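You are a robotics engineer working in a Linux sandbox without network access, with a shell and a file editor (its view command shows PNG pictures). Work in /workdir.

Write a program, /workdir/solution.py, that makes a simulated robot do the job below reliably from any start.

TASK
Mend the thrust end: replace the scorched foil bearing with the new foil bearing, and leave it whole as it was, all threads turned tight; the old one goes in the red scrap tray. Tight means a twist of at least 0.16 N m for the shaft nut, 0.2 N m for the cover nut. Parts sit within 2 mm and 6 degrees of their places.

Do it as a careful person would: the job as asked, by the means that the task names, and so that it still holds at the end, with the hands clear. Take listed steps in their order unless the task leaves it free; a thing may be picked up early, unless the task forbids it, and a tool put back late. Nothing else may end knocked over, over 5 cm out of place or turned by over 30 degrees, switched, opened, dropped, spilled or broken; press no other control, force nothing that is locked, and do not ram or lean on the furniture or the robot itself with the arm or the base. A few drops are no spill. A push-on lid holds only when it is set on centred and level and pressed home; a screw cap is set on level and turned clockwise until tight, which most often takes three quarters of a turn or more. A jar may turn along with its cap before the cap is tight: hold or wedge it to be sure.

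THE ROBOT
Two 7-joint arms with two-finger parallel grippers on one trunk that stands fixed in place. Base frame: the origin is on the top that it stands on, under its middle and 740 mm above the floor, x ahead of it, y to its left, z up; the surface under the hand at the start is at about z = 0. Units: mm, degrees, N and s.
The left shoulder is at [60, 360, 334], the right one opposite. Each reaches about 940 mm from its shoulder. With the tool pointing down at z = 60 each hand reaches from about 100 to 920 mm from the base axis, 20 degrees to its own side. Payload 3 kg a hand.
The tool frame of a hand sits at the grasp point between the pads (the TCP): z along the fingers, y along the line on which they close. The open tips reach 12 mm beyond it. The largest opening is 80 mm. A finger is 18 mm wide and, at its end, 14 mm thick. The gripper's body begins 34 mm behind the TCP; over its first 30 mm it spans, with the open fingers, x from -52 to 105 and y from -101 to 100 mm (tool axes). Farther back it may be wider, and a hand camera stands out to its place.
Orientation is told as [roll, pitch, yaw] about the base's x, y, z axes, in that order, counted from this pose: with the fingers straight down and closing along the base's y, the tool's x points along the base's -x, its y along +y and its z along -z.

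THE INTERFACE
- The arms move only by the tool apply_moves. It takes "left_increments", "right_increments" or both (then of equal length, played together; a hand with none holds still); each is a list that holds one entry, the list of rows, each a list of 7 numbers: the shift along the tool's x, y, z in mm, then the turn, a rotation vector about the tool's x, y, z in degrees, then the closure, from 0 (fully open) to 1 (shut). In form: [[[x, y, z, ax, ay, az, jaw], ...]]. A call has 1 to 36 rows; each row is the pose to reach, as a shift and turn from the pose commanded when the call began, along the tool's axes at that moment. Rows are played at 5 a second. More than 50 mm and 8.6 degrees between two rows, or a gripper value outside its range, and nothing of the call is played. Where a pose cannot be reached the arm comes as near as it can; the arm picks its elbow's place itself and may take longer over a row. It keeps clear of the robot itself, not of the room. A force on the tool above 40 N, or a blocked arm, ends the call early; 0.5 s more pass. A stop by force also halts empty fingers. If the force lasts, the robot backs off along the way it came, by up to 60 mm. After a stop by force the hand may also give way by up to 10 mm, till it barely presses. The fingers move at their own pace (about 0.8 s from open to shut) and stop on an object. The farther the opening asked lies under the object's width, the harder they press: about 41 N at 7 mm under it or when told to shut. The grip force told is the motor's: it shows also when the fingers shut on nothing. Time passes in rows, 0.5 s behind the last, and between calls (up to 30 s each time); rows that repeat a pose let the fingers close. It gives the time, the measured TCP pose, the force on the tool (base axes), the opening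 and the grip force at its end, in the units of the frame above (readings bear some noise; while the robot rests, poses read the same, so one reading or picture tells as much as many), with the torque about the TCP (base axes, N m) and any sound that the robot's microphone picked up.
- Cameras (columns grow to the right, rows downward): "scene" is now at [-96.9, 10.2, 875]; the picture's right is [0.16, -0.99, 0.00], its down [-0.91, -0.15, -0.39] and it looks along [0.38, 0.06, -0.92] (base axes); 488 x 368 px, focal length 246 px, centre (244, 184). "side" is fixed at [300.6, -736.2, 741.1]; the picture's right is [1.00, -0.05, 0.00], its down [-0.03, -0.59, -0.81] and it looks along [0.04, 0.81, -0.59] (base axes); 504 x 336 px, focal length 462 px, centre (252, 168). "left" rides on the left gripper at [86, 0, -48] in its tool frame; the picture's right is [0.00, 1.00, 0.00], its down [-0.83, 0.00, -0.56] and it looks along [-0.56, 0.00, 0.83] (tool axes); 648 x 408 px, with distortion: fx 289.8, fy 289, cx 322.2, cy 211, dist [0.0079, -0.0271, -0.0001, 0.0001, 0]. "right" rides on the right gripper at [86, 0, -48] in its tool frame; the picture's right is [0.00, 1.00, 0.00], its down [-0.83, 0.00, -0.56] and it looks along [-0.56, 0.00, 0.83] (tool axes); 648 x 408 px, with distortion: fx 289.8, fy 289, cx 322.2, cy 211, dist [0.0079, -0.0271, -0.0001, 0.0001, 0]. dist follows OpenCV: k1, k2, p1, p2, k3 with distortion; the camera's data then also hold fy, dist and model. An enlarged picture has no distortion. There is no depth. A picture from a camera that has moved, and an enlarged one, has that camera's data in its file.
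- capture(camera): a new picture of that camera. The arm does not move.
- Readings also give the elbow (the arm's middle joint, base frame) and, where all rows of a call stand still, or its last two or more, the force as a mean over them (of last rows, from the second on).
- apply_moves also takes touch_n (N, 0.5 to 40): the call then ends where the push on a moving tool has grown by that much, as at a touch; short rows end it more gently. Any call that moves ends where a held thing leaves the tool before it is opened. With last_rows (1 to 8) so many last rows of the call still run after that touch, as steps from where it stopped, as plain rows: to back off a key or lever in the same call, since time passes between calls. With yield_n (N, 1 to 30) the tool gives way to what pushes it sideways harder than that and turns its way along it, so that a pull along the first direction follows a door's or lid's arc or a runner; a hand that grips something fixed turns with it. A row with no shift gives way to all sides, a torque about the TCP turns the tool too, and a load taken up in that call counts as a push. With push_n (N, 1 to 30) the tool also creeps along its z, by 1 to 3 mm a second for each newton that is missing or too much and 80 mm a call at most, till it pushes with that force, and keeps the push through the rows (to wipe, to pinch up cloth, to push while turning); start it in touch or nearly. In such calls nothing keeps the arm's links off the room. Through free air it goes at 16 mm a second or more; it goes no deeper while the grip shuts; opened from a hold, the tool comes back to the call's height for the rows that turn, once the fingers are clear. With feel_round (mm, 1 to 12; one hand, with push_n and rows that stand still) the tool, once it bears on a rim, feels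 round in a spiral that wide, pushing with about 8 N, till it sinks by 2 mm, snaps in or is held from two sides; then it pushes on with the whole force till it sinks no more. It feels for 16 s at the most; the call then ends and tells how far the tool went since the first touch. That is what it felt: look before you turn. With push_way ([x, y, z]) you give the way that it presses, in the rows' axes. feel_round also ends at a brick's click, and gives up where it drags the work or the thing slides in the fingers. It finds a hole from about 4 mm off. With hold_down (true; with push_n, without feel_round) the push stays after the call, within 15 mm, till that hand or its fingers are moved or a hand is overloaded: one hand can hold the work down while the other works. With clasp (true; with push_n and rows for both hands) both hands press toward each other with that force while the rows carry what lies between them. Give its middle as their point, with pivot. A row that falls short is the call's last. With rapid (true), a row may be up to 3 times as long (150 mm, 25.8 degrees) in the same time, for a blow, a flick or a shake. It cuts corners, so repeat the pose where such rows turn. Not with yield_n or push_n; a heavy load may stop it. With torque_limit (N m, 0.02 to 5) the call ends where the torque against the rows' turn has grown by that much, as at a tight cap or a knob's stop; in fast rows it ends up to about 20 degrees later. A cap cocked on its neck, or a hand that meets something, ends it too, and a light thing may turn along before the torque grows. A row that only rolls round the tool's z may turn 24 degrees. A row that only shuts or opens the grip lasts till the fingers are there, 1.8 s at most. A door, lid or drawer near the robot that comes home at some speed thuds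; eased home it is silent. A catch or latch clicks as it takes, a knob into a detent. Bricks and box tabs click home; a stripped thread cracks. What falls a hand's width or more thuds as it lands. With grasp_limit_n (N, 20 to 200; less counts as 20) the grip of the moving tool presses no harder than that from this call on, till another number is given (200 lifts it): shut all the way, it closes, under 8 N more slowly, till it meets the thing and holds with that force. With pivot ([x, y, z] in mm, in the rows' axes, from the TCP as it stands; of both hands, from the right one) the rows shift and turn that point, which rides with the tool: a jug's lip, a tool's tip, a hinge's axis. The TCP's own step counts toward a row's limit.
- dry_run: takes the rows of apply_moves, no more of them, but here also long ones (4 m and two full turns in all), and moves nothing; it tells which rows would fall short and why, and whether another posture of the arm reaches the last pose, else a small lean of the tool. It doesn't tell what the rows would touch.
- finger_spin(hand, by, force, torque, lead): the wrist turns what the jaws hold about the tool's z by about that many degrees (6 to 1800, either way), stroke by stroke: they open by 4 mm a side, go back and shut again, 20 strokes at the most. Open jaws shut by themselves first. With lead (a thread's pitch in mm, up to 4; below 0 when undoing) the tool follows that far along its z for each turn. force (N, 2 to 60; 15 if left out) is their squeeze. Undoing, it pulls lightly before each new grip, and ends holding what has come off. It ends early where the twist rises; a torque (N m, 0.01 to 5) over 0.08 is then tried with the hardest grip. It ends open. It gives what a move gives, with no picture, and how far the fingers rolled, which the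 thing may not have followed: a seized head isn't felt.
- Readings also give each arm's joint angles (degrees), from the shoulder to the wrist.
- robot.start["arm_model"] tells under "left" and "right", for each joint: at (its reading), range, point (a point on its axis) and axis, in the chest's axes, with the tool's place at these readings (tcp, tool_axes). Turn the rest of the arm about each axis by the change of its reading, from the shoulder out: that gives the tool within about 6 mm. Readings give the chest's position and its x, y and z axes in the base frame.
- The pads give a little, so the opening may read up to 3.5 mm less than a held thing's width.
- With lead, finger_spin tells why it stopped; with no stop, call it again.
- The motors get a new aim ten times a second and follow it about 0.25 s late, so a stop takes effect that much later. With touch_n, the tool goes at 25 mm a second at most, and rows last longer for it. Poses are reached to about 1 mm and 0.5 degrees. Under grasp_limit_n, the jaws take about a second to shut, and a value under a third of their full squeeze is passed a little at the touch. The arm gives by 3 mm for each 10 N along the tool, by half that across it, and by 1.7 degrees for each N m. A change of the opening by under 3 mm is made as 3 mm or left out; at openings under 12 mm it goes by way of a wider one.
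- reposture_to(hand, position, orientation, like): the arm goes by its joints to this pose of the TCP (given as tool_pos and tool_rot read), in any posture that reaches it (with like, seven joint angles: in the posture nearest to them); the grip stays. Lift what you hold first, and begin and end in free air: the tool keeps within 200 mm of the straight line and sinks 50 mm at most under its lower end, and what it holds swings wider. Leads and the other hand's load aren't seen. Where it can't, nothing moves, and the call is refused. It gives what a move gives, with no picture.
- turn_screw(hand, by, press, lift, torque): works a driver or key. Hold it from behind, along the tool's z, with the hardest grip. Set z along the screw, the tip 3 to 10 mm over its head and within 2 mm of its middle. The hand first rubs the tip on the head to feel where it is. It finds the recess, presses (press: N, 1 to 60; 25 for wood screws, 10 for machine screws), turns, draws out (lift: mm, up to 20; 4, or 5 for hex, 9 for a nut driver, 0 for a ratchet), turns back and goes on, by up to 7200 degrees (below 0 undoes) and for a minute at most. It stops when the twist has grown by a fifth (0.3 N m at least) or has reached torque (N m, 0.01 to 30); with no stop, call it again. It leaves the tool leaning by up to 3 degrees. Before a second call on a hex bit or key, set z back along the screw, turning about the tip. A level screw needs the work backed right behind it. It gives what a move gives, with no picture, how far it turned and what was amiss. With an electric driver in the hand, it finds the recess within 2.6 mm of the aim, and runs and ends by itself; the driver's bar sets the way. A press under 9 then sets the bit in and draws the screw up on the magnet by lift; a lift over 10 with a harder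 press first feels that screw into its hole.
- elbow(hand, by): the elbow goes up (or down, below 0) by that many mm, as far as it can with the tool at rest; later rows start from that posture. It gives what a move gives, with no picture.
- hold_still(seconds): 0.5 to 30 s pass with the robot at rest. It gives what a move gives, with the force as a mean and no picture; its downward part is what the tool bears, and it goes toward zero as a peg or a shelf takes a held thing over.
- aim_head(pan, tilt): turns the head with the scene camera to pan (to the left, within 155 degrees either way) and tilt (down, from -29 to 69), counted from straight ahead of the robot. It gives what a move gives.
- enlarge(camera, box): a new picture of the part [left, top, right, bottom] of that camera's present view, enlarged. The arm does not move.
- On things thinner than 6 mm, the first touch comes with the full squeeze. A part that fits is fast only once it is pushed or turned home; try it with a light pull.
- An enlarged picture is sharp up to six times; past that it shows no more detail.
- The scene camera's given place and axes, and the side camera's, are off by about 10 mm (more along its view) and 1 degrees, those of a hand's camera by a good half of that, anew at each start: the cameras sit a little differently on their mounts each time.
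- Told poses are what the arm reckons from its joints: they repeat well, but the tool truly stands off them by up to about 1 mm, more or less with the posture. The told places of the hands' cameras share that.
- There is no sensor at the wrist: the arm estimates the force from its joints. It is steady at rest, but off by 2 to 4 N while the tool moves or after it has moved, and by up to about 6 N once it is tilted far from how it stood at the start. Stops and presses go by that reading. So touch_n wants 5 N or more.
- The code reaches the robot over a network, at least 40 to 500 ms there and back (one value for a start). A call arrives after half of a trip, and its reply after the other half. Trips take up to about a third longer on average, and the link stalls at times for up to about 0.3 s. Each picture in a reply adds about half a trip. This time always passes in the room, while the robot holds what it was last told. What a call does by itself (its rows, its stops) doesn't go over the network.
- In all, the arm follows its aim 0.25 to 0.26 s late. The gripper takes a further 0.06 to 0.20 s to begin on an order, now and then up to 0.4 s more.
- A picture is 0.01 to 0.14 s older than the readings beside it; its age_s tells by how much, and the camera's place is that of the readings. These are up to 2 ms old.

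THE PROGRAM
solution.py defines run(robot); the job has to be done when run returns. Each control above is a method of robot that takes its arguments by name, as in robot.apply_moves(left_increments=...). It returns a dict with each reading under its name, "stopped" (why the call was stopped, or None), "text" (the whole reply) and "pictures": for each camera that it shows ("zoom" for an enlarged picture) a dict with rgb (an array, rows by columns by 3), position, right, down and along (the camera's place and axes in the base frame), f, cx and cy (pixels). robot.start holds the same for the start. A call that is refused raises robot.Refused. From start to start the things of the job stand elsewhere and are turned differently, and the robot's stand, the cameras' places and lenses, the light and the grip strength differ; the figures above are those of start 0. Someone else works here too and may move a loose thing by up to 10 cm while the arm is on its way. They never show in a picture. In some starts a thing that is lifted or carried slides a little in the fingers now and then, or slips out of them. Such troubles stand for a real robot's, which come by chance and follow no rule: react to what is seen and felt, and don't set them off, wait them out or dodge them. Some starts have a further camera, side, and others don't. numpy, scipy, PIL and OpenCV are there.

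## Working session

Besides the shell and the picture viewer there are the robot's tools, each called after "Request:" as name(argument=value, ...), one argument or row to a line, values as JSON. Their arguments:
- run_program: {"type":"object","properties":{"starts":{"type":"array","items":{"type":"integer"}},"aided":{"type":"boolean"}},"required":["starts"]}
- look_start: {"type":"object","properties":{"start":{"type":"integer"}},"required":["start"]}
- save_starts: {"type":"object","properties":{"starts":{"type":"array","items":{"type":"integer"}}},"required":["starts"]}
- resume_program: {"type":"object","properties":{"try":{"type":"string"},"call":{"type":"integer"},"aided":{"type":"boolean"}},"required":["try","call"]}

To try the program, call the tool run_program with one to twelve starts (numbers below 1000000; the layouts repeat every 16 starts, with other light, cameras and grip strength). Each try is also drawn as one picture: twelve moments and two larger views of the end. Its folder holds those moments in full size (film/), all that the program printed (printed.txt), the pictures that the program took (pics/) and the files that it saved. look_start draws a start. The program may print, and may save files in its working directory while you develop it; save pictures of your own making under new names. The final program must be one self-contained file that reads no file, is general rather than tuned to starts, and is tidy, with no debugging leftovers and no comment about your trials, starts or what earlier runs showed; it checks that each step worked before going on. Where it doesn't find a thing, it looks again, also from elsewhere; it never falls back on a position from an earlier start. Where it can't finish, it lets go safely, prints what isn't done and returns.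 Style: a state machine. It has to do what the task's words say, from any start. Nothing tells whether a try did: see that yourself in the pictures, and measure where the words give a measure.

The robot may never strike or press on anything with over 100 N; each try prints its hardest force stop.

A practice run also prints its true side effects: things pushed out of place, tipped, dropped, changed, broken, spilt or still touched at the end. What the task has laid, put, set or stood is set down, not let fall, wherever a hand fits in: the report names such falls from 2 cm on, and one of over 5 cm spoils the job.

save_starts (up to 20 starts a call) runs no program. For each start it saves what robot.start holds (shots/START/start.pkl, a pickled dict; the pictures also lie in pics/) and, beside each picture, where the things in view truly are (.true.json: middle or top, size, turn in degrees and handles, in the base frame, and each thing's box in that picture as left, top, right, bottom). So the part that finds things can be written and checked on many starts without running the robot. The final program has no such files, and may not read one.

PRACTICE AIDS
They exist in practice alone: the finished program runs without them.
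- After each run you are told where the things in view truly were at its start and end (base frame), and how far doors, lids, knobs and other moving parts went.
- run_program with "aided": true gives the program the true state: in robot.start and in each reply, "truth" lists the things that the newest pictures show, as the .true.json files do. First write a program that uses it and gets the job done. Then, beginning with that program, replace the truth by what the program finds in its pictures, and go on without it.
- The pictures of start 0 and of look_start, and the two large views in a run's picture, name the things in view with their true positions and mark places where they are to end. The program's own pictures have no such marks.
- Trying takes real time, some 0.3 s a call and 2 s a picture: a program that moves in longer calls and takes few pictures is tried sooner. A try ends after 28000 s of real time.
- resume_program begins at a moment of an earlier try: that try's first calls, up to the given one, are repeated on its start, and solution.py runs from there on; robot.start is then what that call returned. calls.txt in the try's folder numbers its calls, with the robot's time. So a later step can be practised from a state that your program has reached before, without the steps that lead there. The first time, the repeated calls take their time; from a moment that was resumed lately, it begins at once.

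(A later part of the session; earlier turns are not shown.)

View /workdir/pics/a.png

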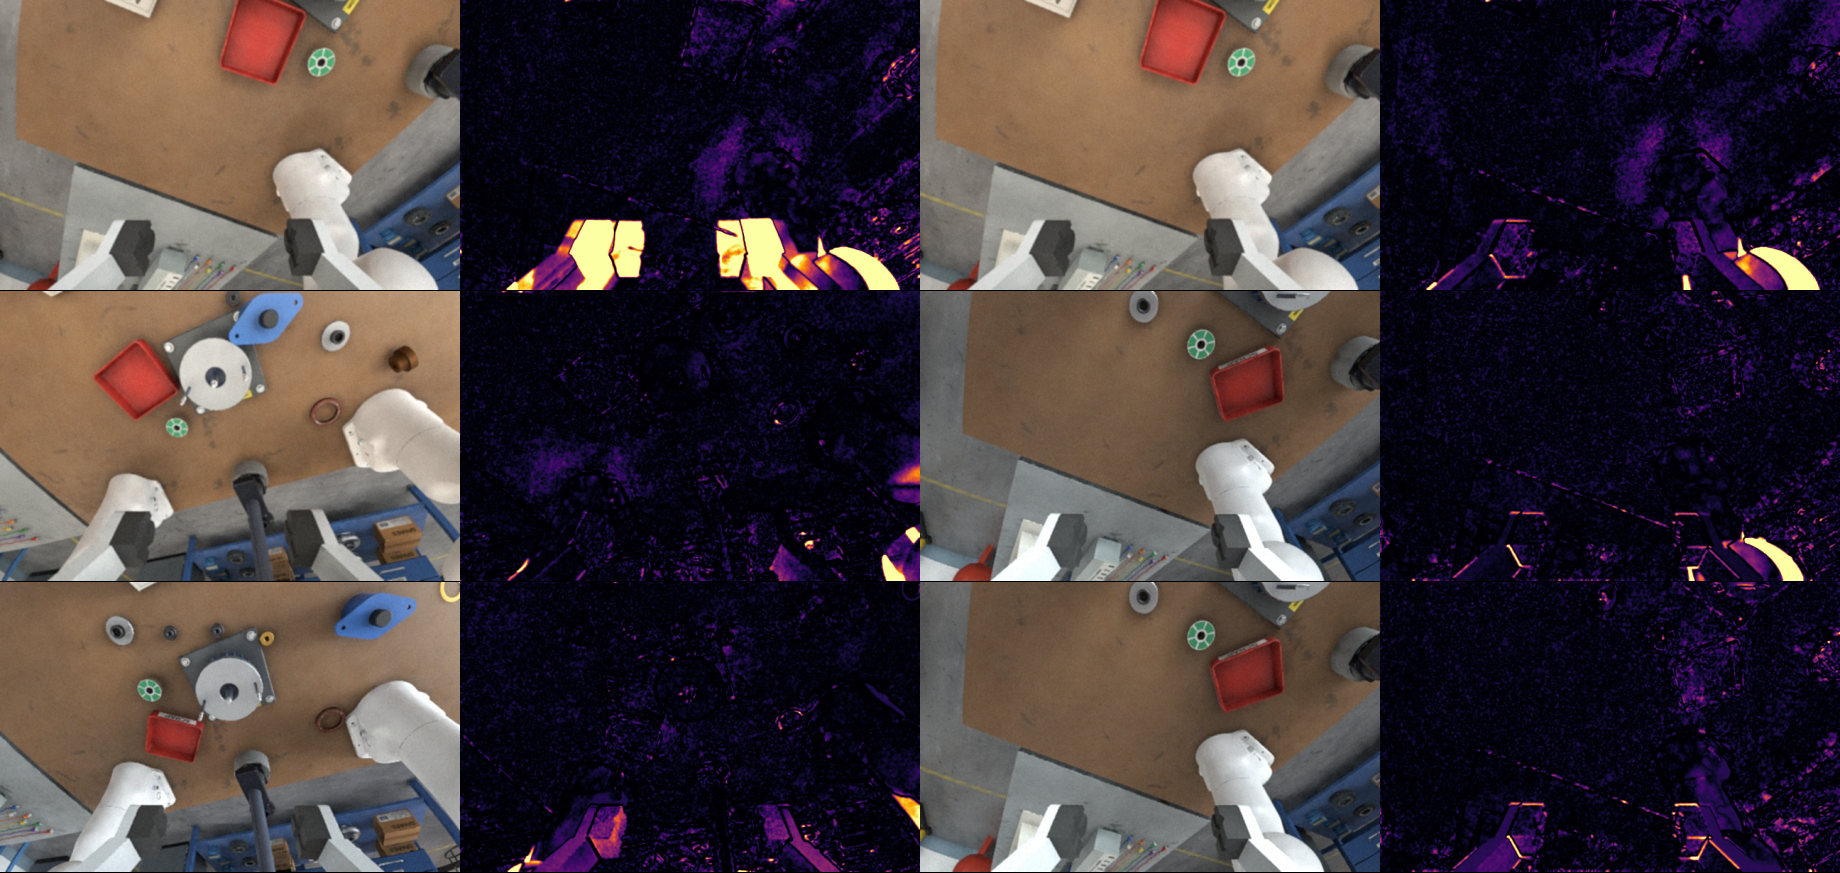

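```bash
cd /workdir; ls; wc -l dev/src/*.py; cat dev/build.sh; cat dev/src/00_head.py dev/src/10_view.py dev/src/20_shapes.py
```

```text
dev
pics
runs
shots
solution.py
start0
   82 dev/src/00_head.py
   85 dev/src/10_view.py
  229 dev/src/20_shapes.py
  113 dev/src/30_bench.py
  209 dev/src/40_arm.py
  214 dev/src/50_room.py
  652 dev/src/60_job.py
 1584 total
#!/bin/bash
cd /workdir
python - "$@" <<'PY'
import glob,sys
s="\n\n\n".join(open(f).read().strip("\n") for f in sorted(glob.glob("dev/src/*.py")))+"\n"
for extra in sys.argv[1:]:
    s+=open("dev/tail.py" if extra=="dev" else extra).read()
open("solution.py","w").write(s); compile(s,"solution.py","exec"); print(len(s.split("\n")),"lines")
PY
"""Mend the thrust end: swap the scorched foil bearing for the new one and build the end up again.

Units are mm, degrees and N, in the robot's base frame. A tool pose is the vector
[x, y, z, yaw, lean about x, lean about y]; its yaw is not wrapped, so it follows the wrist's range.
"""
from collections import Counter
from enum import Enum, auto
from typing import NamedTuple

import cv2
import numpy as np
from scipy.optimize import least_squares
from scipy.spatial.transform import Rotation

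UP = np.array([0.0, 0.0, 1.0])
TOOL_DOWN = np.diag([-1.0, 1.0, -1.0])
NO_MOUNT = np.zeros(6)


def turn(vector):
    """Matrix of a rotation vector in degrees."""
    return Rotation.from_rotvec(vector, degrees=True).as_matrix()


def heading(vector):
    return np.degrees(np.arctan2(vector[1], vector[0]))


def slant(axis):
    """Angle between a unit vector and the vertical."""
    return np.degrees(np.arccos(np.clip(axis[..., 2], -1, 1)))


def direction(angle):
    angle = np.radians(angle)
    return np.stack([np.cos(angle), np.sin(angle), np.zeros_like(angle)], -1)


def gap(a, b):
    """Level distance between two places."""
    return np.linalg.norm(np.asarray(a)[..., :2] - np.asarray(b)[..., :2], axis=-1)


def lattice(*axes):
    return np.stack(np.meshgrid(*axes, indexing="ij"), -1).reshape(-1, len(axes))


def disc(radius):
    """Round kernel; the radius is in cells."""
    return cv2.getStructuringElement(cv2.MORPH_ELLIPSE, (2 * int(round(radius)) + 1,) * 2)


class Frame:
    """Where a thing is: the middle of its foot, and its axes."""

    def __init__(self, place, axes=np.eye(3)):
        self.place, self.axes = np.array(place, float), np.array(axes, float)

    def __matmul__(self, other):
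        return Frame(self.outward(other.place), self.axes @ other.axes)

    def turned(self, angle):
        return Frame(self.place, self.axes @ turn(angle * UP))

    def inverse(self):
        return Frame(-self.place @ self.axes, self.axes.T)

    def outward(self, points):
        return np.asarray(points, float) @ self.axes.T + self.place

    def inward(self, points):
        return (np.asarray(points, float) - self.place) @ self.axes

    @property
    def yaw(self):
        return heading(self.axes[:, 0])

    @property
    def tilt(self):
        return slant(self.axes[:, 2])


# ------------------------------------------------------------------ pictures

class View:
    """A picture and its camera. `mount` corrects the told camera pose (mm and degrees, camera axes)."""

    def __init__(self, picture, mount=NO_MOUNT, tool=None, opening=0.0):
        self.picture, self.tool, self.opening = picture, tool, opening
        self.rgb = picture["rgb"]
        told = Rotation.from_matrix(np.column_stack([picture[k] for k in ("right", "down", "along")]))
        self.camera = Frame(picture["position"], told.as_matrix()) @ Frame(mount[:3], turn(mount[3:]))
        self.focal = np.array([picture["f"], picture.get("fy", picture["f"])])
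        self.centre = np.array([picture["cx"], picture["cy"]]) - 0.5
        self.k1, self.k2 = picture.get("dist", (0.0, 0.0))[:2]
        self.size = np.array(self.rgb.shape[1::-1])
        self._edges = {}

    def remounted(self, mount):
        return View(self.picture, mount, self.tool, self.opening)

    def project(self, points):
        local = self.camera.inward(points)
        flat = local[..., :2] / np.maximum(local[..., 2:], 1e-3)
        r2 = np.minimum(flat[..., :1] ** 2 + flat[..., 1:] ** 2, 2.0)
        return flat * (1 + r2 * (self.k1 + r2 * self.k2)) * self.focal + self.centre

    def shows(self, points, border=3):
        pixels = self.project(points)
        return ((pixels >= border) & (pixels <= self.size - 1 - border)).all(-1)

    def pixel_size(self, point):
        return max(self.camera.inward(point)[2], 1.0) / self.focal[0]

    def sample(self, image, points):
        """Values of an image of this view's size at a two-way array of points; zero outside it."""
        pixels = np.clip(self.project(points), -9, 9999).astype(np.float32)
        return cv2.remap(image, pixels[..., 0], pixels[..., 1], cv2.INTER_LINEAR)

    def covered(self, clouds):
        """Mask of the pixels that lie within the outline of any of these point clouds."""
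        mask = np.zeros(self.rgb.shape[:2], np.float32)
        for cloud in clouds:
            if self.shows(cloud).any():
                cv2.fillConvexPoly(mask, cv2.convexHull(self.project(cloud).astype(np.int32)), 1.0)
        return mask

    def fingers(self):
        """Point clouds round the two fingers."""
        return [self.tool.outward(lattice([-11, 11], side * (self.opening / 2 + np.array([0, 24])), [-25, -5, 13]))
                for side in (-1, 1)]

    def tones(self, blur):
        return cv2.GaussianBlur(np.log(self.rgb.astype(np.float32) + 12), (0, 0), blur)

    def edges(self, blur):
        """Structure tensor (xx, xy, yy) of the colour gradient, scaled to the height of a step."""
        if blur not in self._edges:
            gx, gy = (cv2.Sobel(self.tones(blur), cv2.CV_32F, d, 1 - d, scale=0.31 * blur) for d in (1, 0))
            self._edges[blur] = np.dstack([(a * b).mean(-1) for a, b in ((gx, gx), (gx, gy), (gy, gy))])
        return self._edges[blur]

    def colours(self):
        """Masks of the colours that matter, judged against the brown top in the same wide picture."""
        tones = self.tones(0.7)
        warm, pink, light = tones[..., 0] - tones[..., 2], tones[..., 0] - tones[..., 1], tones.mean(-1)
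        brown = (warm > 0.25) & (pink > 0.3 * warm) & (pink < 0.75 * warm)
        if brown.mean() > 0.02:
            warm, pink, light = (c - np.median(c[brown]) for c in (warm, pink, light))
        else:
            warm, pink, light = warm - 0.5, pink - 0.24, light - np.median(light)
        rose = pink - 0.48 * warm
        tensor = self.edges(1.5)
        smooth = tensor[..., 0] + tensor[..., 2] < 0.15 ** 2
        grey = (abs(warm + 0.5) < 0.3) & (abs(rose) < 0.11)
        masks = {
            "top": smooth & (abs(warm) < 0.25) & (abs(rose) < 0.07) & (light > -0.7),
            "red": (rose > 0.14) & (warm > 0.1),
            "green": (rose < -0.13) & (warm < -0.25),
            "blue": warm < -0.9,
            "dark": (warm < -0.15) & (warm > -0.95) & (light < -0.25),
            "pale": grey & (light > 0),
            "metal": grey & smooth,
        }
        return {name: mask.astype(np.float32) for name, mask in masks.items()}


# ------------------------------------------------------------------ shapes, and fitting them to pictures

def arc(radius, z, x=0.0, y=0.0, start=0.0, end=360.0):
    count = max(int((end - start) / 360 * (28 + 2.5 * radius)), 3)
    return radius * direction(np.linspace(start, end, count)) + [x, y, z]


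def rounded(corners, z):
    """Closed outline around a ring of (x, y, radius) circles, in steps of about 2 mm."""
    rim = np.vstack([arc(r, z, x, y) for x, y, r in corners])
    rim = rim[cv2.convexHull(rim[:, :2].astype(np.float32), returnPoints=False)[:, 0]]
    rim = np.vstack([rim, rim[:1]])
    along = np.r_[0, np.cumsum(np.linalg.norm(np.diff(rim, axis=0), axis=1))]
    steps = np.linspace(0, along[-1], int(along[-1] / 2))
    return np.column_stack([np.interp(steps, along, c) for c in rim.T])


def rims(profile):
    return [arc(r, z) for r, z in profile]


class Shape:
    """A turned body, given by its (radius, height) profile and the lines that show on it.

    tilts: how it may come to rest besides upright; paint: (colour, inner radius, outer radius, height)
    of the rings by which it is spotted.
    """
    CELL = 0.1
    is_round = True

    def __init__(self, profile, lines, tilts, paint=()):
        self.profile, self.tilts, self.paint = np.array(profile, float), (0, *tilts), paint
        self.points = np.vstack([(line[1:] + line[:-1]) / 2 for line in lines])
        self.tangents = np.vstack([np.diff(line, axis=0) for line in lines])
        self.radius, self.height = gap(self.points, (0, 0)).max(), self.points[:, 2].max()
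        self.middle = self.height / 2 * UP
        section = np.zeros((int(self.height / self.CELL) + 9, int(self.radius / self.CELL) + 9), np.uint8)
        cv2.fillPoly(section, [np.round(self.profile / self.CELL).astype(np.int32) + [0, 4]], 1)
        self.section = cv2.erode(section, disc(2)) > 0
        grid = lattice(*[np.arange(-self.radius, self.radius, 4)] * 2, np.arange(1, self.height, 4))
        self.solid = np.vstack([self.points[::2], grid[self.contains(grid)]])

    def unrest(self, tilts):
        """The cost of letting go at these tilts: best nearly upright, else near a low tilt at which it rests."""
        return np.where(tilts < 25, tilts, 30 + (self.tilts + 2 * abs(tilts[..., None] - self.tilts)).min(-1))

    def postures(self, place, tilts):
        """The frames in which the shape may lie on a place, at each of these tilts."""
        frames = []
        for tilt in tilts:
            level = tilt in (0, 180)
            yaws = [0] if level and self.is_round else range(0, 180 if level else 360, 20)
            for yaw, roll in lattice(yaws, [0] if level or self.is_round else [-20, 0, 20]):
                axes = turn(yaw * UP) @ turn([tilt, 0, 0]) @ turn(roll * UP)
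                frames.append(Frame(place - axes @ self.middle * [1, 1, 0] - (self.points @ axes[2]).min() * UP, axes))
        return frames

    def contains(self, points):
        row = np.clip(points[..., 2] / self.CELL + 4.5, 0, self.section.shape[0] - 1).astype(int)
        column = np.minimum(gap(points, (0, 0)) / self.CELL + 0.5, self.section.shape[1] - 1).astype(int)
        return self.section[row, column]

    def outline(self, frame, view):
        """The edge points that the view shows of this shape, and their normals in the picture."""
        eye = frame.inward(view.camera.place)
        points, tangents = [self.points], [self.tangents]
        for (r, z0), (r1, z1) in zip(self.profile[:-1], self.profile[1:]):
            if r == r1 and z0 - z1 > 3 and gap(eye, (0, 0)) > 1.5 * r:
                heights = np.arange(z1 + 0.5, z0, max(1.0, (z0 - z1) / 16))[:, None] * UP
                for side in (-1, 1):
                    points.append(r * direction(heading(eye) + side * np.degrees(np.arccos(r / gap(eye, (0, 0))))) + heights)
                    tangents.append(np.tile(UP, (len(heights), 1)))
        points, tangents = np.vstack(points), np.vstack(tangents)
        sight = (eye - points) / np.linalg.norm(eye - points, axis=1, keepdims=True)
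        rays = points[:, None] + sight[:, None] * np.geomspace(0.5, 70, 60)[:, None]
        seen = ~self.contains(rays).any(1) & view.shows(frame.outward(points))
        if view.tool is not None:
            x, y, z = np.moveaxis(view.tool.inward(frame.outward(rays)), -1, 0)
            seen &= ~((abs(x) < 9.5) & (abs(y) > view.opening / 2 - 0.3) & (z < 12.5)
                      & (abs(y) < view.opening / 2 + 15)).any(1)
        points, tangents = frame.outward(points[seen]), tangents[seen] @ frame.axes.T
        along = view.project(points + 0.02 * tangents) - view.project(points)
        along /= np.linalg.norm(along, axis=1, keepdims=True) + 1e-12
        return points, np.column_stack([-along[:, 1], along[:, 0]])


FAIR_MATCH, GOOD_MATCH, SURE_MATCH = 0.2, 0.28, 0.38
PROPPED_HANDICAP = 0.04     # by how much a free fit has to beat one of a thing at rest on the level
STUD_OFFSET = 53.0
STUD_TOP, SHAFT_TOP, HOUSING_TOP, HOUSING_RADIUS = 146.2, 116.8, 70.0, 66.0
PLATE_HALF, PLATE_TOP, FLANGE_TOP, FIXTURE_TOP = 85.0, 8.0, 128.0, 152.0


def thumb_nut(bore):
    profile = [(bore + 1, 0), (bore, 1), (bore, 14), (bore + 1, 15), (12, 15), (13, 14), (13, 6), (8, 6), (8, 0)]
    return Shape(profile, rims(profile), (50, 90, 180))


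def foil_bearing(marks):
    profile = [(7.6, 0), (7.6, 30), (25, 30), (25, 16), (17.5, 16), (17.5, 0)]
    return Shape(profile, rims(profile) + [arc(r, 30) for r in marks], (65, 90, 180), [("green", 12, 23, 30)])


def thrust_runner():
    profile = [(7.3, 0), (7.3, 19), (8.3, 20), (11, 20), (12, 19), (12, 6), (26, 6), (27, 5), (27, 1), (26, 0)]
    return Shape(profile, rims(profile), (135, 180))


class Cover(Shape):
    """A cup, mouth down, under a flange with two ears and a knob."""
    is_round = False

    def __init__(self):
        knob, mouth = [(11.5, 80), (12.9, 78.5), (12.9, 58)], [(33.5, 0), (29.7, 0)]
        flange = [line for z in (52, 58) for line in (
            rounded([(-STUD_OFFSET, 0, 13), (0, 0, 35), (STUD_OFFSET, 0, 13)], z),
            arc(3.5, z, -STUD_OFFSET), arc(3.5, z, STUD_OFFSET))]
        super().__init__([(0, 80), *knob, (33.5, 58), (33.5, 52), *mouth, (29.7, 52), (0, 52)],
                         rims(knob + mouth) + flange, (88, 135), [("dark", 0, 10, 80), ("blue", 22, 32, 58)])

    def contains(self, points):
        x, y, z = np.moveaxis(abs(points - 55 * UP), -1, 0)
        along = np.clip(x - 0.456 * y, 0, STUD_OFFSET)
        in_flange = (z < 2.8) & (np.hypot(x - along, y) < 34.7 - 22 * along / STUD_OFFSET)
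        return super().contains(points) | in_flange & (np.hypot(x - STUD_OFFSET, y) > 3.8)


COVER, RUNNER, COVER_NUT, SHAFT_NUT = Cover(), thrust_runner(), thumb_nut(3.3), thumb_nut(4.3)
OLD_BEARING, NEW_BEARING = foil_bearing((10.9, 14.8, 18.1, 21.1, 24.0)), foil_bearing((10.9, 24.0))


def match(view, points, normals, pivot, moves, blur):
    """How well the outline lies on edges after each of the moves (shift and small turn about pivot)."""
    if len(points) < 20:
        return np.zeros(len(moves))
    turns = Rotation.from_rotvec(moves[:, 3:], degrees=True).as_matrix()
    moved = (points - pivot) @ turns.transpose(0, 2, 1) + (pivot + moves[:, :3])[:, None]
    xx, xy, yy = np.moveaxis(view.sample(view.edges(blur), moved), -1, 0)
    nx, ny = normals.T.astype(np.float32)
    across = np.maximum(xx * nx * nx + 2 * xy * nx * ny + yy * ny * ny, 0)
    strength = np.sqrt(across) - np.sqrt(np.maximum(xx + yy - across, 0))
    return np.sqrt(np.clip(strength, 0, 0.8)).mean(1)


def fit(views, shape, guesses, span, axes=np.eye(3)):
    """Best frame of the shape near any of the guesses, and how well it matches (0 to 0.9).

    span: how far to search along and about `axes`, in mm and degrees (10 at most); zero holds that freedom.
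    """
    span = np.array(span, float)
    per_mm = np.r_[1, 1, 1, [np.degrees(1 / shape.radius)] * 3]
    random = np.random.default_rng(0)

    def rank(frame, outlines, moves, width, stride):
        """The best frame and its match, and the moves in order of merit, with edges blurred to `width` mm."""
        pivot = frame.outward(shape.height * UP)
        in_base = np.hstack([moves[:, :3] @ axes.T, moves[:, 3:] @ axes.T])
        scores = np.zeros(len(moves))
        for view, (points, normals) in zip(views, outlines):
            blur = float(np.clip(1.4 ** np.round(np.log(width / view.pixel_size(pivot)) / np.log(1.4)), 1, 8))
            for k in range(0, len(moves), 2000):
                scores[k:k + 2000] += match(view, points[::stride], normals[::stride], pivot, in_base[k:k + 2000], blur)
        order = np.argsort(-scores)
        shift, spin = in_base[order[0], :3], turn(in_base[order[0], 3:])
        best = Frame(pivot + shift + spin @ (frame.place - pivot), spin @ frame.axes)
        return best, scores[order[0]] / len(views), moves[order]

    def refine(frame):
        for width in (0.4 * step, 0.12):
            outlines = [shape.outline(frame, view) for view in views]
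            mean, spread = np.zeros(6), np.diag((per_mm * 2 * width * (span > 0)) ** 2)
            for _ in range(9):
                moves = np.vstack([mean, random.multivariate_normal(mean, spread, 40 * np.count_nonzero(span) + 1)])
                best, score, moves = rank(frame, outlines, moves * (span > 0), width, 2 if width > 0.12 else 1)
                elite = moves[:len(moves) // 6 + 1]
                spread = 0.3 * spread + 0.7 * (elite - mean).T @ (elite - mean) / len(elite)
                mean = elite.mean(0)
            frame = best
        return frame, score

    step = 0.7
    while np.prod(2 * np.floor(span / per_mm / step) + 1) > 9000 / len(guesses) ** 0.4:
        step *= 1.15
    grid = lattice(*[np.arange(-n, n + 1) for n in np.floor(span / per_mm / step)]) * per_mm * step
    rough = [rank(guess, [shape.outline(guess, view) for view in views], grid, 0.6 * step, 3)[:2] for guess in guesses]
    return best_of(refine(frame) for frame, _ in sorted(rough, key=lambda found: -found[1])[:6])


def fit_lying(views, shape, place, span):
    """Best frame of a shape that has fallen within `span` of a place, and its match."""
    frame, score = fit(views, shape, shape.postures(place, shape.tilts), [span, span, 0, 0, 0, 10])
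    propped, rival = fit(views, shape, [frame], [4, 4, 3, 10, 10, 10 * (not shape.is_round)])
    return best_of([(frame, score), (propped, rival - PROPPED_HANDICAP)])


def best_of(fits):
    return max(fits, key=lambda found: found[1])


def calibrate(views, anchor, features, mount):
    """The camera's mount and the frame `anchor` that best explain the views, and the mean miss in mm.

    features: (shape, frame) of the things that are fixed in the anchor's frame.
    """
    def moved(change):
        return Frame(anchor.place + [*change[:2], 0], turn(change[2] * UP) @ anchor.axes)

    def misses(values):
        frame = moved(values[6:])
        off = [(view.remounted(values[:6]).project(frame.outward(top)) - pixel) * view.pixel_size(frame.outward(top))
               for view, top, pixel in sightings]
        return np.concatenate([*off, values * np.repeat([0.02, 0.15, 0.001], 3)])

    values = np.r_[mount, 0, 0, 0]
    for span in (18, 2.5):
        sightings = []
        for view in (view.remounted(values[:6]) for view in views):
            for shape, local in features:
                frame, top = moved(values[6:]) @ local, shape.height * UP
                if view.shows(frame.outward(top), 25):
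                    frame, score = fit([view], shape, [frame], [span, span, 0, 0, 0, 0])
                    if score > FAIR_MATCH:
                        sightings.append((view, local.outward(top), view.project(frame.outward(top))))
        if len(sightings) < max(4, len(views) * len(features) / 2):
            return mount, anchor, np.inf
        values = least_squares(misses, values, loss="soft_l1", f_scale=0.3).x
    return values[:6], moved(values[6:]), abs(misses(values)[:-9]).mean()
```

```bash
cd /workdir; cat dev/src/30_bench.py dev/src/40_arm.py
```

```text
# ------------------------------------------------------------------ the bench top

CELL = 2.5
BENCH_LOW, BENCH_HIGH = np.array([-60.0, -700.0]), np.array([780.0, 700.0])
BENCH_SHAPE = tuple(((BENCH_HIGH - BENCH_LOW) / CELL).astype(int))
CELLS = np.dstack([BENCH_LOW + CELL * np.dstack(np.indices(BENCH_SHAPE)), np.zeros(BENCH_SHAPE)])
TALLEST = 300.0
MARGINS = (3, 6, 10, 15, 22, 30)
TRAY_HALF, TRAY_RIM, TRAY_FLOOR = np.array([65.0, 60.0]), 35.0, 4.0
EASEL_HALF, EASEL_LEAN, EASEL_TOP = np.array([96.5, 210.0]), 134.0, 265.0


def cell_of(points):
    index = np.round((np.asarray(points)[..., :2] - BENCH_LOW) / CELL).astype(int)
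    return np.clip(index[..., 0], 0, BENCH_SHAPE[0] - 1), np.clip(index[..., 1], 0, BENCH_SHAPE[1] - 1)


def ring_mean(image, inner, outer):
    reach = int(outer / CELL)
    radii = CELL * np.hypot(*(np.indices((2 * reach + 1,) * 2) - reach))
    kernel = ((radii >= inner) & (radii <= outer)).astype(np.float32)
    return cv2.filter2D(image, -1, kernel / kernel.sum(), borderType=cv2.BORDER_CONSTANT)


def standing_out(view, ground, level, inner):
    """For each cell, a weight that grows with the bare `ground` round it, from the radius `inner` on."""
    return 0.4 + 0.6 * np.minimum(ring_mean(view.sample(ground, CELLS + level * UP), inner, inner + 20) / 0.35, 1)


def peaks(scores, spacing, count):
    """The cells with the highest scores in any view, ranked by all views together, and those scores."""
    best, votes = np.max(scores, 0), sum(cv2.dilate(score.astype(np.float32), disc(5)) for score in scores)
    found = []
    for _ in range(count):
        near = best * (gap(CELLS, CELLS.reshape(-1, 3)[votes.argmax()]) < 25) * (votes > 0)
        if near.max() > 0.2:
            found.append((CELLS.reshape(-1, 3)[near.argmax()], near.max()))
            votes[gap(CELLS, found[-1][0]) < spacing] = 0
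    return found


def spot(views, shape, level=0.0):
    """Likely places of a shape that stands upright at a level, by its colours, the best first."""
    scores = []
    for view in views:
        colours = view.colours()
        score = standing_out(view, colours["top"], 0, 1.5 * PLATE_HALF if level else shape.radius + 12)
        for colour, inner, outer, z in shape.paint:
            score *= ring_mean(view.sample(colours[colour], CELLS + (level + z) * UP), inner, outer)
        scores.append(score)
    return [place + level * UP for place, _ in peaks(scores, 2 * shape.radius + 15, 4)]


def tray_points(margin):
    return lattice(*(np.linspace(-half, half, 6) for half in TRAY_HALF + margin), [1, TRAY_RIM - 1])


def easel_points(margin):
    """The leaflet on its easel: a card that leans back over a flat foot."""
    (x, y), (up, across) = EASEL_HALF + margin, lattice(np.linspace(0, 1, 9), np.linspace(-1, 1, 11)).T
    card = np.column_stack([up * (EASEL_LEAN + 2 * margin) - x, across * y, up * EASEL_TOP])
    return np.vstack([card, lattice(np.linspace(-x, x, 6), np.linspace(-y, y, 8), [2])])


def lay_over(views, masks, solid, low, high):
    """The level frame, with (x, y, yaw) from low to high, in which a solid best fills the masks, and how well."""
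    points = np.vstack([solid(-4), solid(4)])
    weights = np.repeat([2, -1.2], len(points) // 2) / len(points)
    best, spans = np.add(high, low) / 2, np.subtract(high, low) / 2
    for step in (28, 8, 4, 1.5):
        steps = np.array([step, step, np.degrees(step / gap(points, (0, 0)).max())])
        tries = best + lattice(*[np.arange(-n, n + 1) for n in np.round(spans / steps)]) * steps
        clouds = points @ turn(tries[:, 2:] * UP).transpose(0, 2, 1) + (tries * [1, 1, 0])[:, None]
        scores = np.array([view.sample(mask, clouds) @ weights for view, mask in zip(views, masks)])
        best, spans = tries[scores.sum(0).argmax()], 2.5 * steps
    return Frame(best * [1, 1, 0]).turned(best[2]), scores[:, scores.sum(0).argmax()]


def tray_in(views):
    """The red tray's frame as these views show it, or None."""
    masks = [view.colours()["red"] for view in views]
    fits = [lay_over(views, masks, tray_points, (*BENCH_LOW, yaw - 40), (*BENCH_HIGH, yaw + 40)) for yaw in (0, 90)]
    frame, scores = max(fits, key=lambda found: found[1].sum())
    return frame if scores.max() > 0.38 else None


def easel_in(views):
    """The frame of the leaflet's easel, which faces the robot, as these views show it, or None."""
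    masks = [colours["pale"] - colours["top"] for colours in (view.colours() for view in views)]
    frame, scores = lay_over(views, masks, easel_points, (250, -500, -60), (BENCH_HIGH[0], 500, 60))
    return frame if np.median(scores) > 0.15 else None


def carve(views, known):
    """Where the top is bare, and how high unknown things may stand on it.

    Space is empty wherever some view looks through it at the bare top or at one of the `known` point clouds.
    """
    cells = CELLS[::2, ::2]
    levels = np.arange(0, TALLEST + 1, 15)
    bare = np.zeros(BENCH_SHAPE, bool)
    empty = np.zeros((len(levels), *cells.shape[:2]), bool)
    for view in views:
        top = cv2.morphologyEx(view.colours()["top"], cv2.MORPH_OPEN, disc(4))
        bare |= view.sample(top, CELLS) > 0.5
        clear = cv2.dilate(np.maximum(top, view.covered(known)), disc(2))
        for k, z in enumerate(levels):
            empty[k] |= view.sample(clear, cells + z * UP) > 0.5
    empty[-1] = True
    heights = cv2.medianBlur(levels[empty.argmax(0)].astype(np.float32), 3)
    return bare, np.kron(heights, np.ones((2, 2), np.float32))


# ------------------------------------------------------------------ the arms

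MOST_ROWS = 36
WIDEST = 80.0
ROLL_RANGE = 150.0
PITCHES = np.arange(-30.0, 51, 10)                  # beyond these the hand's body meets the bench
FINGERTIPS = lattice([-9, 9], [0], [12])
WRIST_CENTRE = np.array([88.0, 0.0, 207.0])         # from the grasp point: toward the shoulder, aside, up the hand
WRIST_POINTS = np.array([(inward, aside * half, up) for aside in np.linspace(-1, 1, 9) for inward, half, up in (
    (0, 50, 152), (25, 90, 152), (50, 130, 152), (75, 130, 152), (100, 130, 152), (127, 130, 168), (143, 130, 207))])
FOREARM_POINTS = np.array([(inward, aside, max(inward - 72, 0) / 2 - 55)
                           for inward, aside in lattice(np.arange(35, 215, 25), np.linspace(-130, 130, 9))])
PLAY = np.array([0.6, 0.6, 0.8, 0.4, 0.4, 0.4])     # how far the tool may rest from its aim


class Trouble(Exception):
    """A step did not work; the text says what was seen or felt."""


def pose_at(place, yaw, lean=(0, 0)):
    return np.array([*place, yaw, *lean], float)


def at_height(pose, z):
    return np.array([*pose[:2], z, *pose[3:]])


def tool_axes(poses):
    lean = np.concatenate([poses[..., 4:], np.zeros_like(poses[..., :1])], -1)
    return turn(lean) @ turn(poses[..., 3:4] * UP) @ TOOL_DOWN


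def pose_of(tool, near_yaw):
    hinge = np.cross(tool.axes[:, 2], UP)
    sine = np.linalg.norm(hinge)
    lean = hinge / max(sine, 1e-12) * np.degrees(np.arctan2(sine, -tool.axes[2, 2]))
    yaw = heading((turn(-lean) @ tool.axes @ TOOL_DOWN)[:, 0])
    return pose_at(tool.place, yaw + 360 * np.round((near_yaw - yaw) / 360), lean[:2])


def hand_points(opening):
    """Points on the fingers, palm, camera and flange, in tool axes."""
    finger = [(x, side * (opening / 2 + y), z) for x in (-9, 0, 9) for side in (-1, 1)
              for y, z in ((0, 12), (7, 12), (14, 12), (20, -10), (27, -25))]
    length = np.linspace(-101, 101, 35)
    flange = lattice(np.arange(-45, 46, 5.0), np.arange(-45, 46, 5.0), [-108])
    return np.vstack([finger, lattice(np.linspace(-23, 23, 9), length, [-34]), lattice([-29, 29], length, [-70]),
                      lattice(np.linspace(-53, -27, 6), np.linspace(-18, 18, 7), [-45]),
                      lattice(np.linspace(70, 108, 7), np.linspace(-14, 14, 5), [-50]),
                      lattice(np.linspace(27, 70, 8), [-4, 4], [-72]),
                      flange[(gap(flange, (0, 0)) < 48) & (abs(flange[:, 0]) > 25)],
                      *(arc(48, z)[::9] for z in (-150, -200, -250, -290))])


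def hand_meets(pose, opening, solid):
    """Whether the open hand would brush a cloud of points on its way straight down to a pose."""
    x, y, z = np.moveaxis((solid - pose[:3] - np.arange(0, 61, 12)[:, None, None] * UP) @ tool_axes(pose), -1, 0)
    front = np.array([-np.inf, -45, -34, -72, -50, -np.inf])[np.digitize(x, (-56, -25, 25, 68, 110))]
    at_finger = (abs(x) < 10.5) & (abs(y) > opening / 2 - 1) & (abs(y) < opening / 2 + 27) & (z < 13.5)
    return (at_finger | (z < front + 2)).any()


class Arm:
    """One arm with its hand and camera. `aim` is the pose last commanded, `pose` the one last measured."""

    def __init__(self, robot, name):
        start = robot.start
        self.robot, self.name, self.side = robot, name, 1 if name == "right" else -1
        model = start["arm_model"][name]
        self.shoulder = Frame(start["chest position"], np.transpose(start["chest axes"])).outward(model["point"][0])
        self.wrist_middle = np.mean(model["range"][6])
        self.read(start)
        self.aim, self.opening = self.pose.copy(), WIDEST
        self.first_tool, self.first_picture = self.tool, start["pictures"][name]
        self.mount, self.calibrated = NO_MOUNT, False
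        self.load, self.parked = None, False
        rest = self.shoulder * [1, 1, 0] + 540 * direction(-105.0 * self.side) + 500 * UP
        self.rest = pose_at(rest, self.middle_yaw(rest))

    def read(self, reply):
        value = lambda key: np.array(reply[f"{self.name}_{key}"], float)
        axes = Rotation.from_euler("xyz", value("tool_rot"), degrees=True).as_matrix() @ TOOL_DOWN
        self.tool = Frame(value("tool_pos"), axes)
        self.pose = pose_of(self.tool, self.azimuth(self.tool.place) - self.side * value("joint angles")[6])
        self.force, self.twist, self.width = value("contact_force"), value("ft_torque")[2], value("gripper_width")

    def azimuth(self, place):
        return heading(np.asarray(place)[:2] - self.shoulder[:2])

    def middle_yaw(self, place):
        return self.azimuth(place) - self.side * self.wrist_middle

    def stances(self, place, pitches=(0,), phase=0.0):
        """Poses at a place for all yaws of the wrist, each pitched about the line on which the fingers close."""
        middle = phase + 10 * np.round((self.middle_yaw(place) - phase) / 10)
        yaw, pitch = lattice(middle + np.arange(-ROLL_RANGE, ROLL_RANGE + 1, 10), pitches).T
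        return np.column_stack([np.tile(place, (len(yaw), 1)), yaw, pitch[:, None] * direction(yaw + 90)[:, :2]])

    def body(self, poses, opening):
        """Points of hand, load, wrist and forearm for each of the poses."""
        points = hand_points(opening)
        if self.load is not None:
            points = np.vstack([points, self.load.in_hand.outward(self.load.shape.points[::3])])
        axes = tool_axes(poses)
        hand = points @ axes.transpose(0, 2, 1) + poses[:, None, :3]
        up, back = -axes[:, :, 2], direction(heading((self.shoulder - poses[:, :3]).T))
        side = np.cross(up, back) / np.linalg.norm(np.cross(up, back), axis=1, keepdims=True)
        wrist_axes = np.stack([np.cross(side, up), side, up], 1)
        wrist = poses[:, None, :3] + WRIST_POINTS @ wrist_axes
        forearm = (poses[:, :3] + WRIST_CENTRE @ wrist_axes)[:, None] + FOREARM_POINTS @ np.stack(
            [back, np.cross(UP, back), np.broadcast_to(UP, back.shape)], 1)
        return np.concatenate([hand, wrist, forearm], 1)

    def stretch(self, poses):
        """Distance from the shoulder to the wrist's centre."""
        top = poses[:, :3] - WRIST_CENTRE[2] * tool_axes(poses)[:, :, 2] - self.shoulder
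        return np.hypot(gap(top, (0, 0)) - WRIST_CENTRE[0], top[:, 2])

    def path(self, start, goals, step, angle):
        """Poses through the goals, swinging round the shoulder, at most `step` mm and `angle` degrees apart."""
        poses = []
        for goal in goals:
            a, b = (np.array([gap(p, self.shoulder), self.azimuth(p), *p[2:]]) for p in (start, goal))
            change = b - a
            length = np.linalg.norm([change[0], np.radians(change[1]) * max(a[0], b[0]), change[2]])
            count = int(np.ceil(max(length / step, (abs(change[3]) + np.hypot(*change[4:])) / angle, 1e-3)))
            for radius, azimuth, *rest in a + change * np.arange(1, count + 1)[:, None] / count:
                poses.append(np.array([*(self.shoulder + radius * direction(azimuth))[:2], *rest]))
            start = goal
        return poses

    def rows(self, poses):
        base = Frame(self.aim[:3], tool_axes(self.aim))
        rows, last = [], np.zeros(3)
        for pose in poses:
            vector = Rotation.from_matrix(base.axes.T @ tool_axes(pose)).as_rotvec(degrees=True)
            axis = vector / max(np.linalg.norm(vector), 1e-9)
            last = vector + 360 * axis * np.round((last - vector) @ axis / 360)
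            rows.append(np.round([*base.inward(pose[:3]), *last, 1 - self.opening / WIDEST], 4).tolist())
        return {f"{self.name}_increments": [rows]}

    def reaches(self, goals):
        for coarseness in (1, 1.5, 2.5, 4):
            poses = self.path(self.aim, goals, 50 * coarseness, 15 * coarseness)
            if len(poses) <= MOST_ROWS:
                break
        try:
            return "every row is in reach" in self.robot.dry_run(**self.rows(poses))["text"]
        except self.robot.Refused:
            return False

    def play(self, poses, **options):
        """Run through the poses. True if a touch or a push met something; any other stop is Trouble."""
        for first in range(0, len(poses), MOST_ROWS):
            part = poses[first:first + MOST_ROWS]
            reply = self.robot.apply_moves(**self.rows(part), **options)
            self.read(reply)
            stop = reply["stopped"] or ("out of reach" if "out of reach" in reply["text"] else "")
            if stop and (not options or any(words in stop for words in ("left the tool", "out of reach", "blocked"))):
                self.aim = self.pose.copy()
                raise Trouble(stop.split("): ")[-1].split(";")[0].split(" (")[0])
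            if stop or "push_n" in options:
                self.aim = self.pose.copy() if "push_n" in options else at_height(part[-1], self.pose[2])
                return True
            self.aim = part[-1].copy()
        return False

    def move(self, *goals):
        """Move through free air. Rows count from the aim, so its drift from the measured pose is taken out."""
        poses = self.path(self.aim, goals, 30 if self.load else 45, 8.2)
        self.play(poses + poses[-1:])
        drift = self.pose - self.aim
        self.aim += drift - 0.75 * np.clip(drift, -PLAY, PLAY)

    def slide_to(self, z, step=2.0):
        """Go straight up or down, `step` mm a row, whatever holds the tool back."""
        poses = self.path(self.aim, [at_height(self.aim, z)], step, 8.2)
        self.play(poses + poses[-1:])

    def feel_down(self, z, step=1.4):
        """Go straight down to z, slowly. True if the tool met something first."""
        return self.play(self.path(self.aim, [at_height(self.aim, z)], step, 8.2), touch_n=8)

    def set_opening(self, opening):
        self.opening = opening
        self.play([self.aim, self.aim])

    def roll(self, opening, yaw, z):
        """Bring the fingers to the opening, then roll the hand to the yaw and on to the height z."""
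        self.opening = opening
        poses = self.path(self.aim, [pose_at((*self.aim[:2], z), yaw, self.aim[4:])], 1, 23.5)
        self.play([self.aim] + poses + poses[-1:])

    def holds(self, part):
        return abs(self.width - part.grip.width) < 3.5

    def look(self, point=None, radius=None):
        """A view from the hand: whole, or enlarged to about `radius` mm round a point."""
        if point is None:
            reply = self.robot.capture(camera=self.name)
        else:
            lens = View(self.first_picture, self.mount)
            point = self.first_tool.outward(self.tool.inward(point))
            half = lens.size / 2 * np.clip(radius / lens.pixel_size(point) / (lens.size[1] / 2), 1 / 6, 1)
            middle = np.clip(lens.project(point), half, lens.size - half)
            reply = self.robot.enlarge(camera=self.name, box=[int(v) for v in (*(middle - half), *(middle + half))])
        return View(reply["pictures"][self.name if point is None else "zoom"], self.mount, self.tool, self.width)
```

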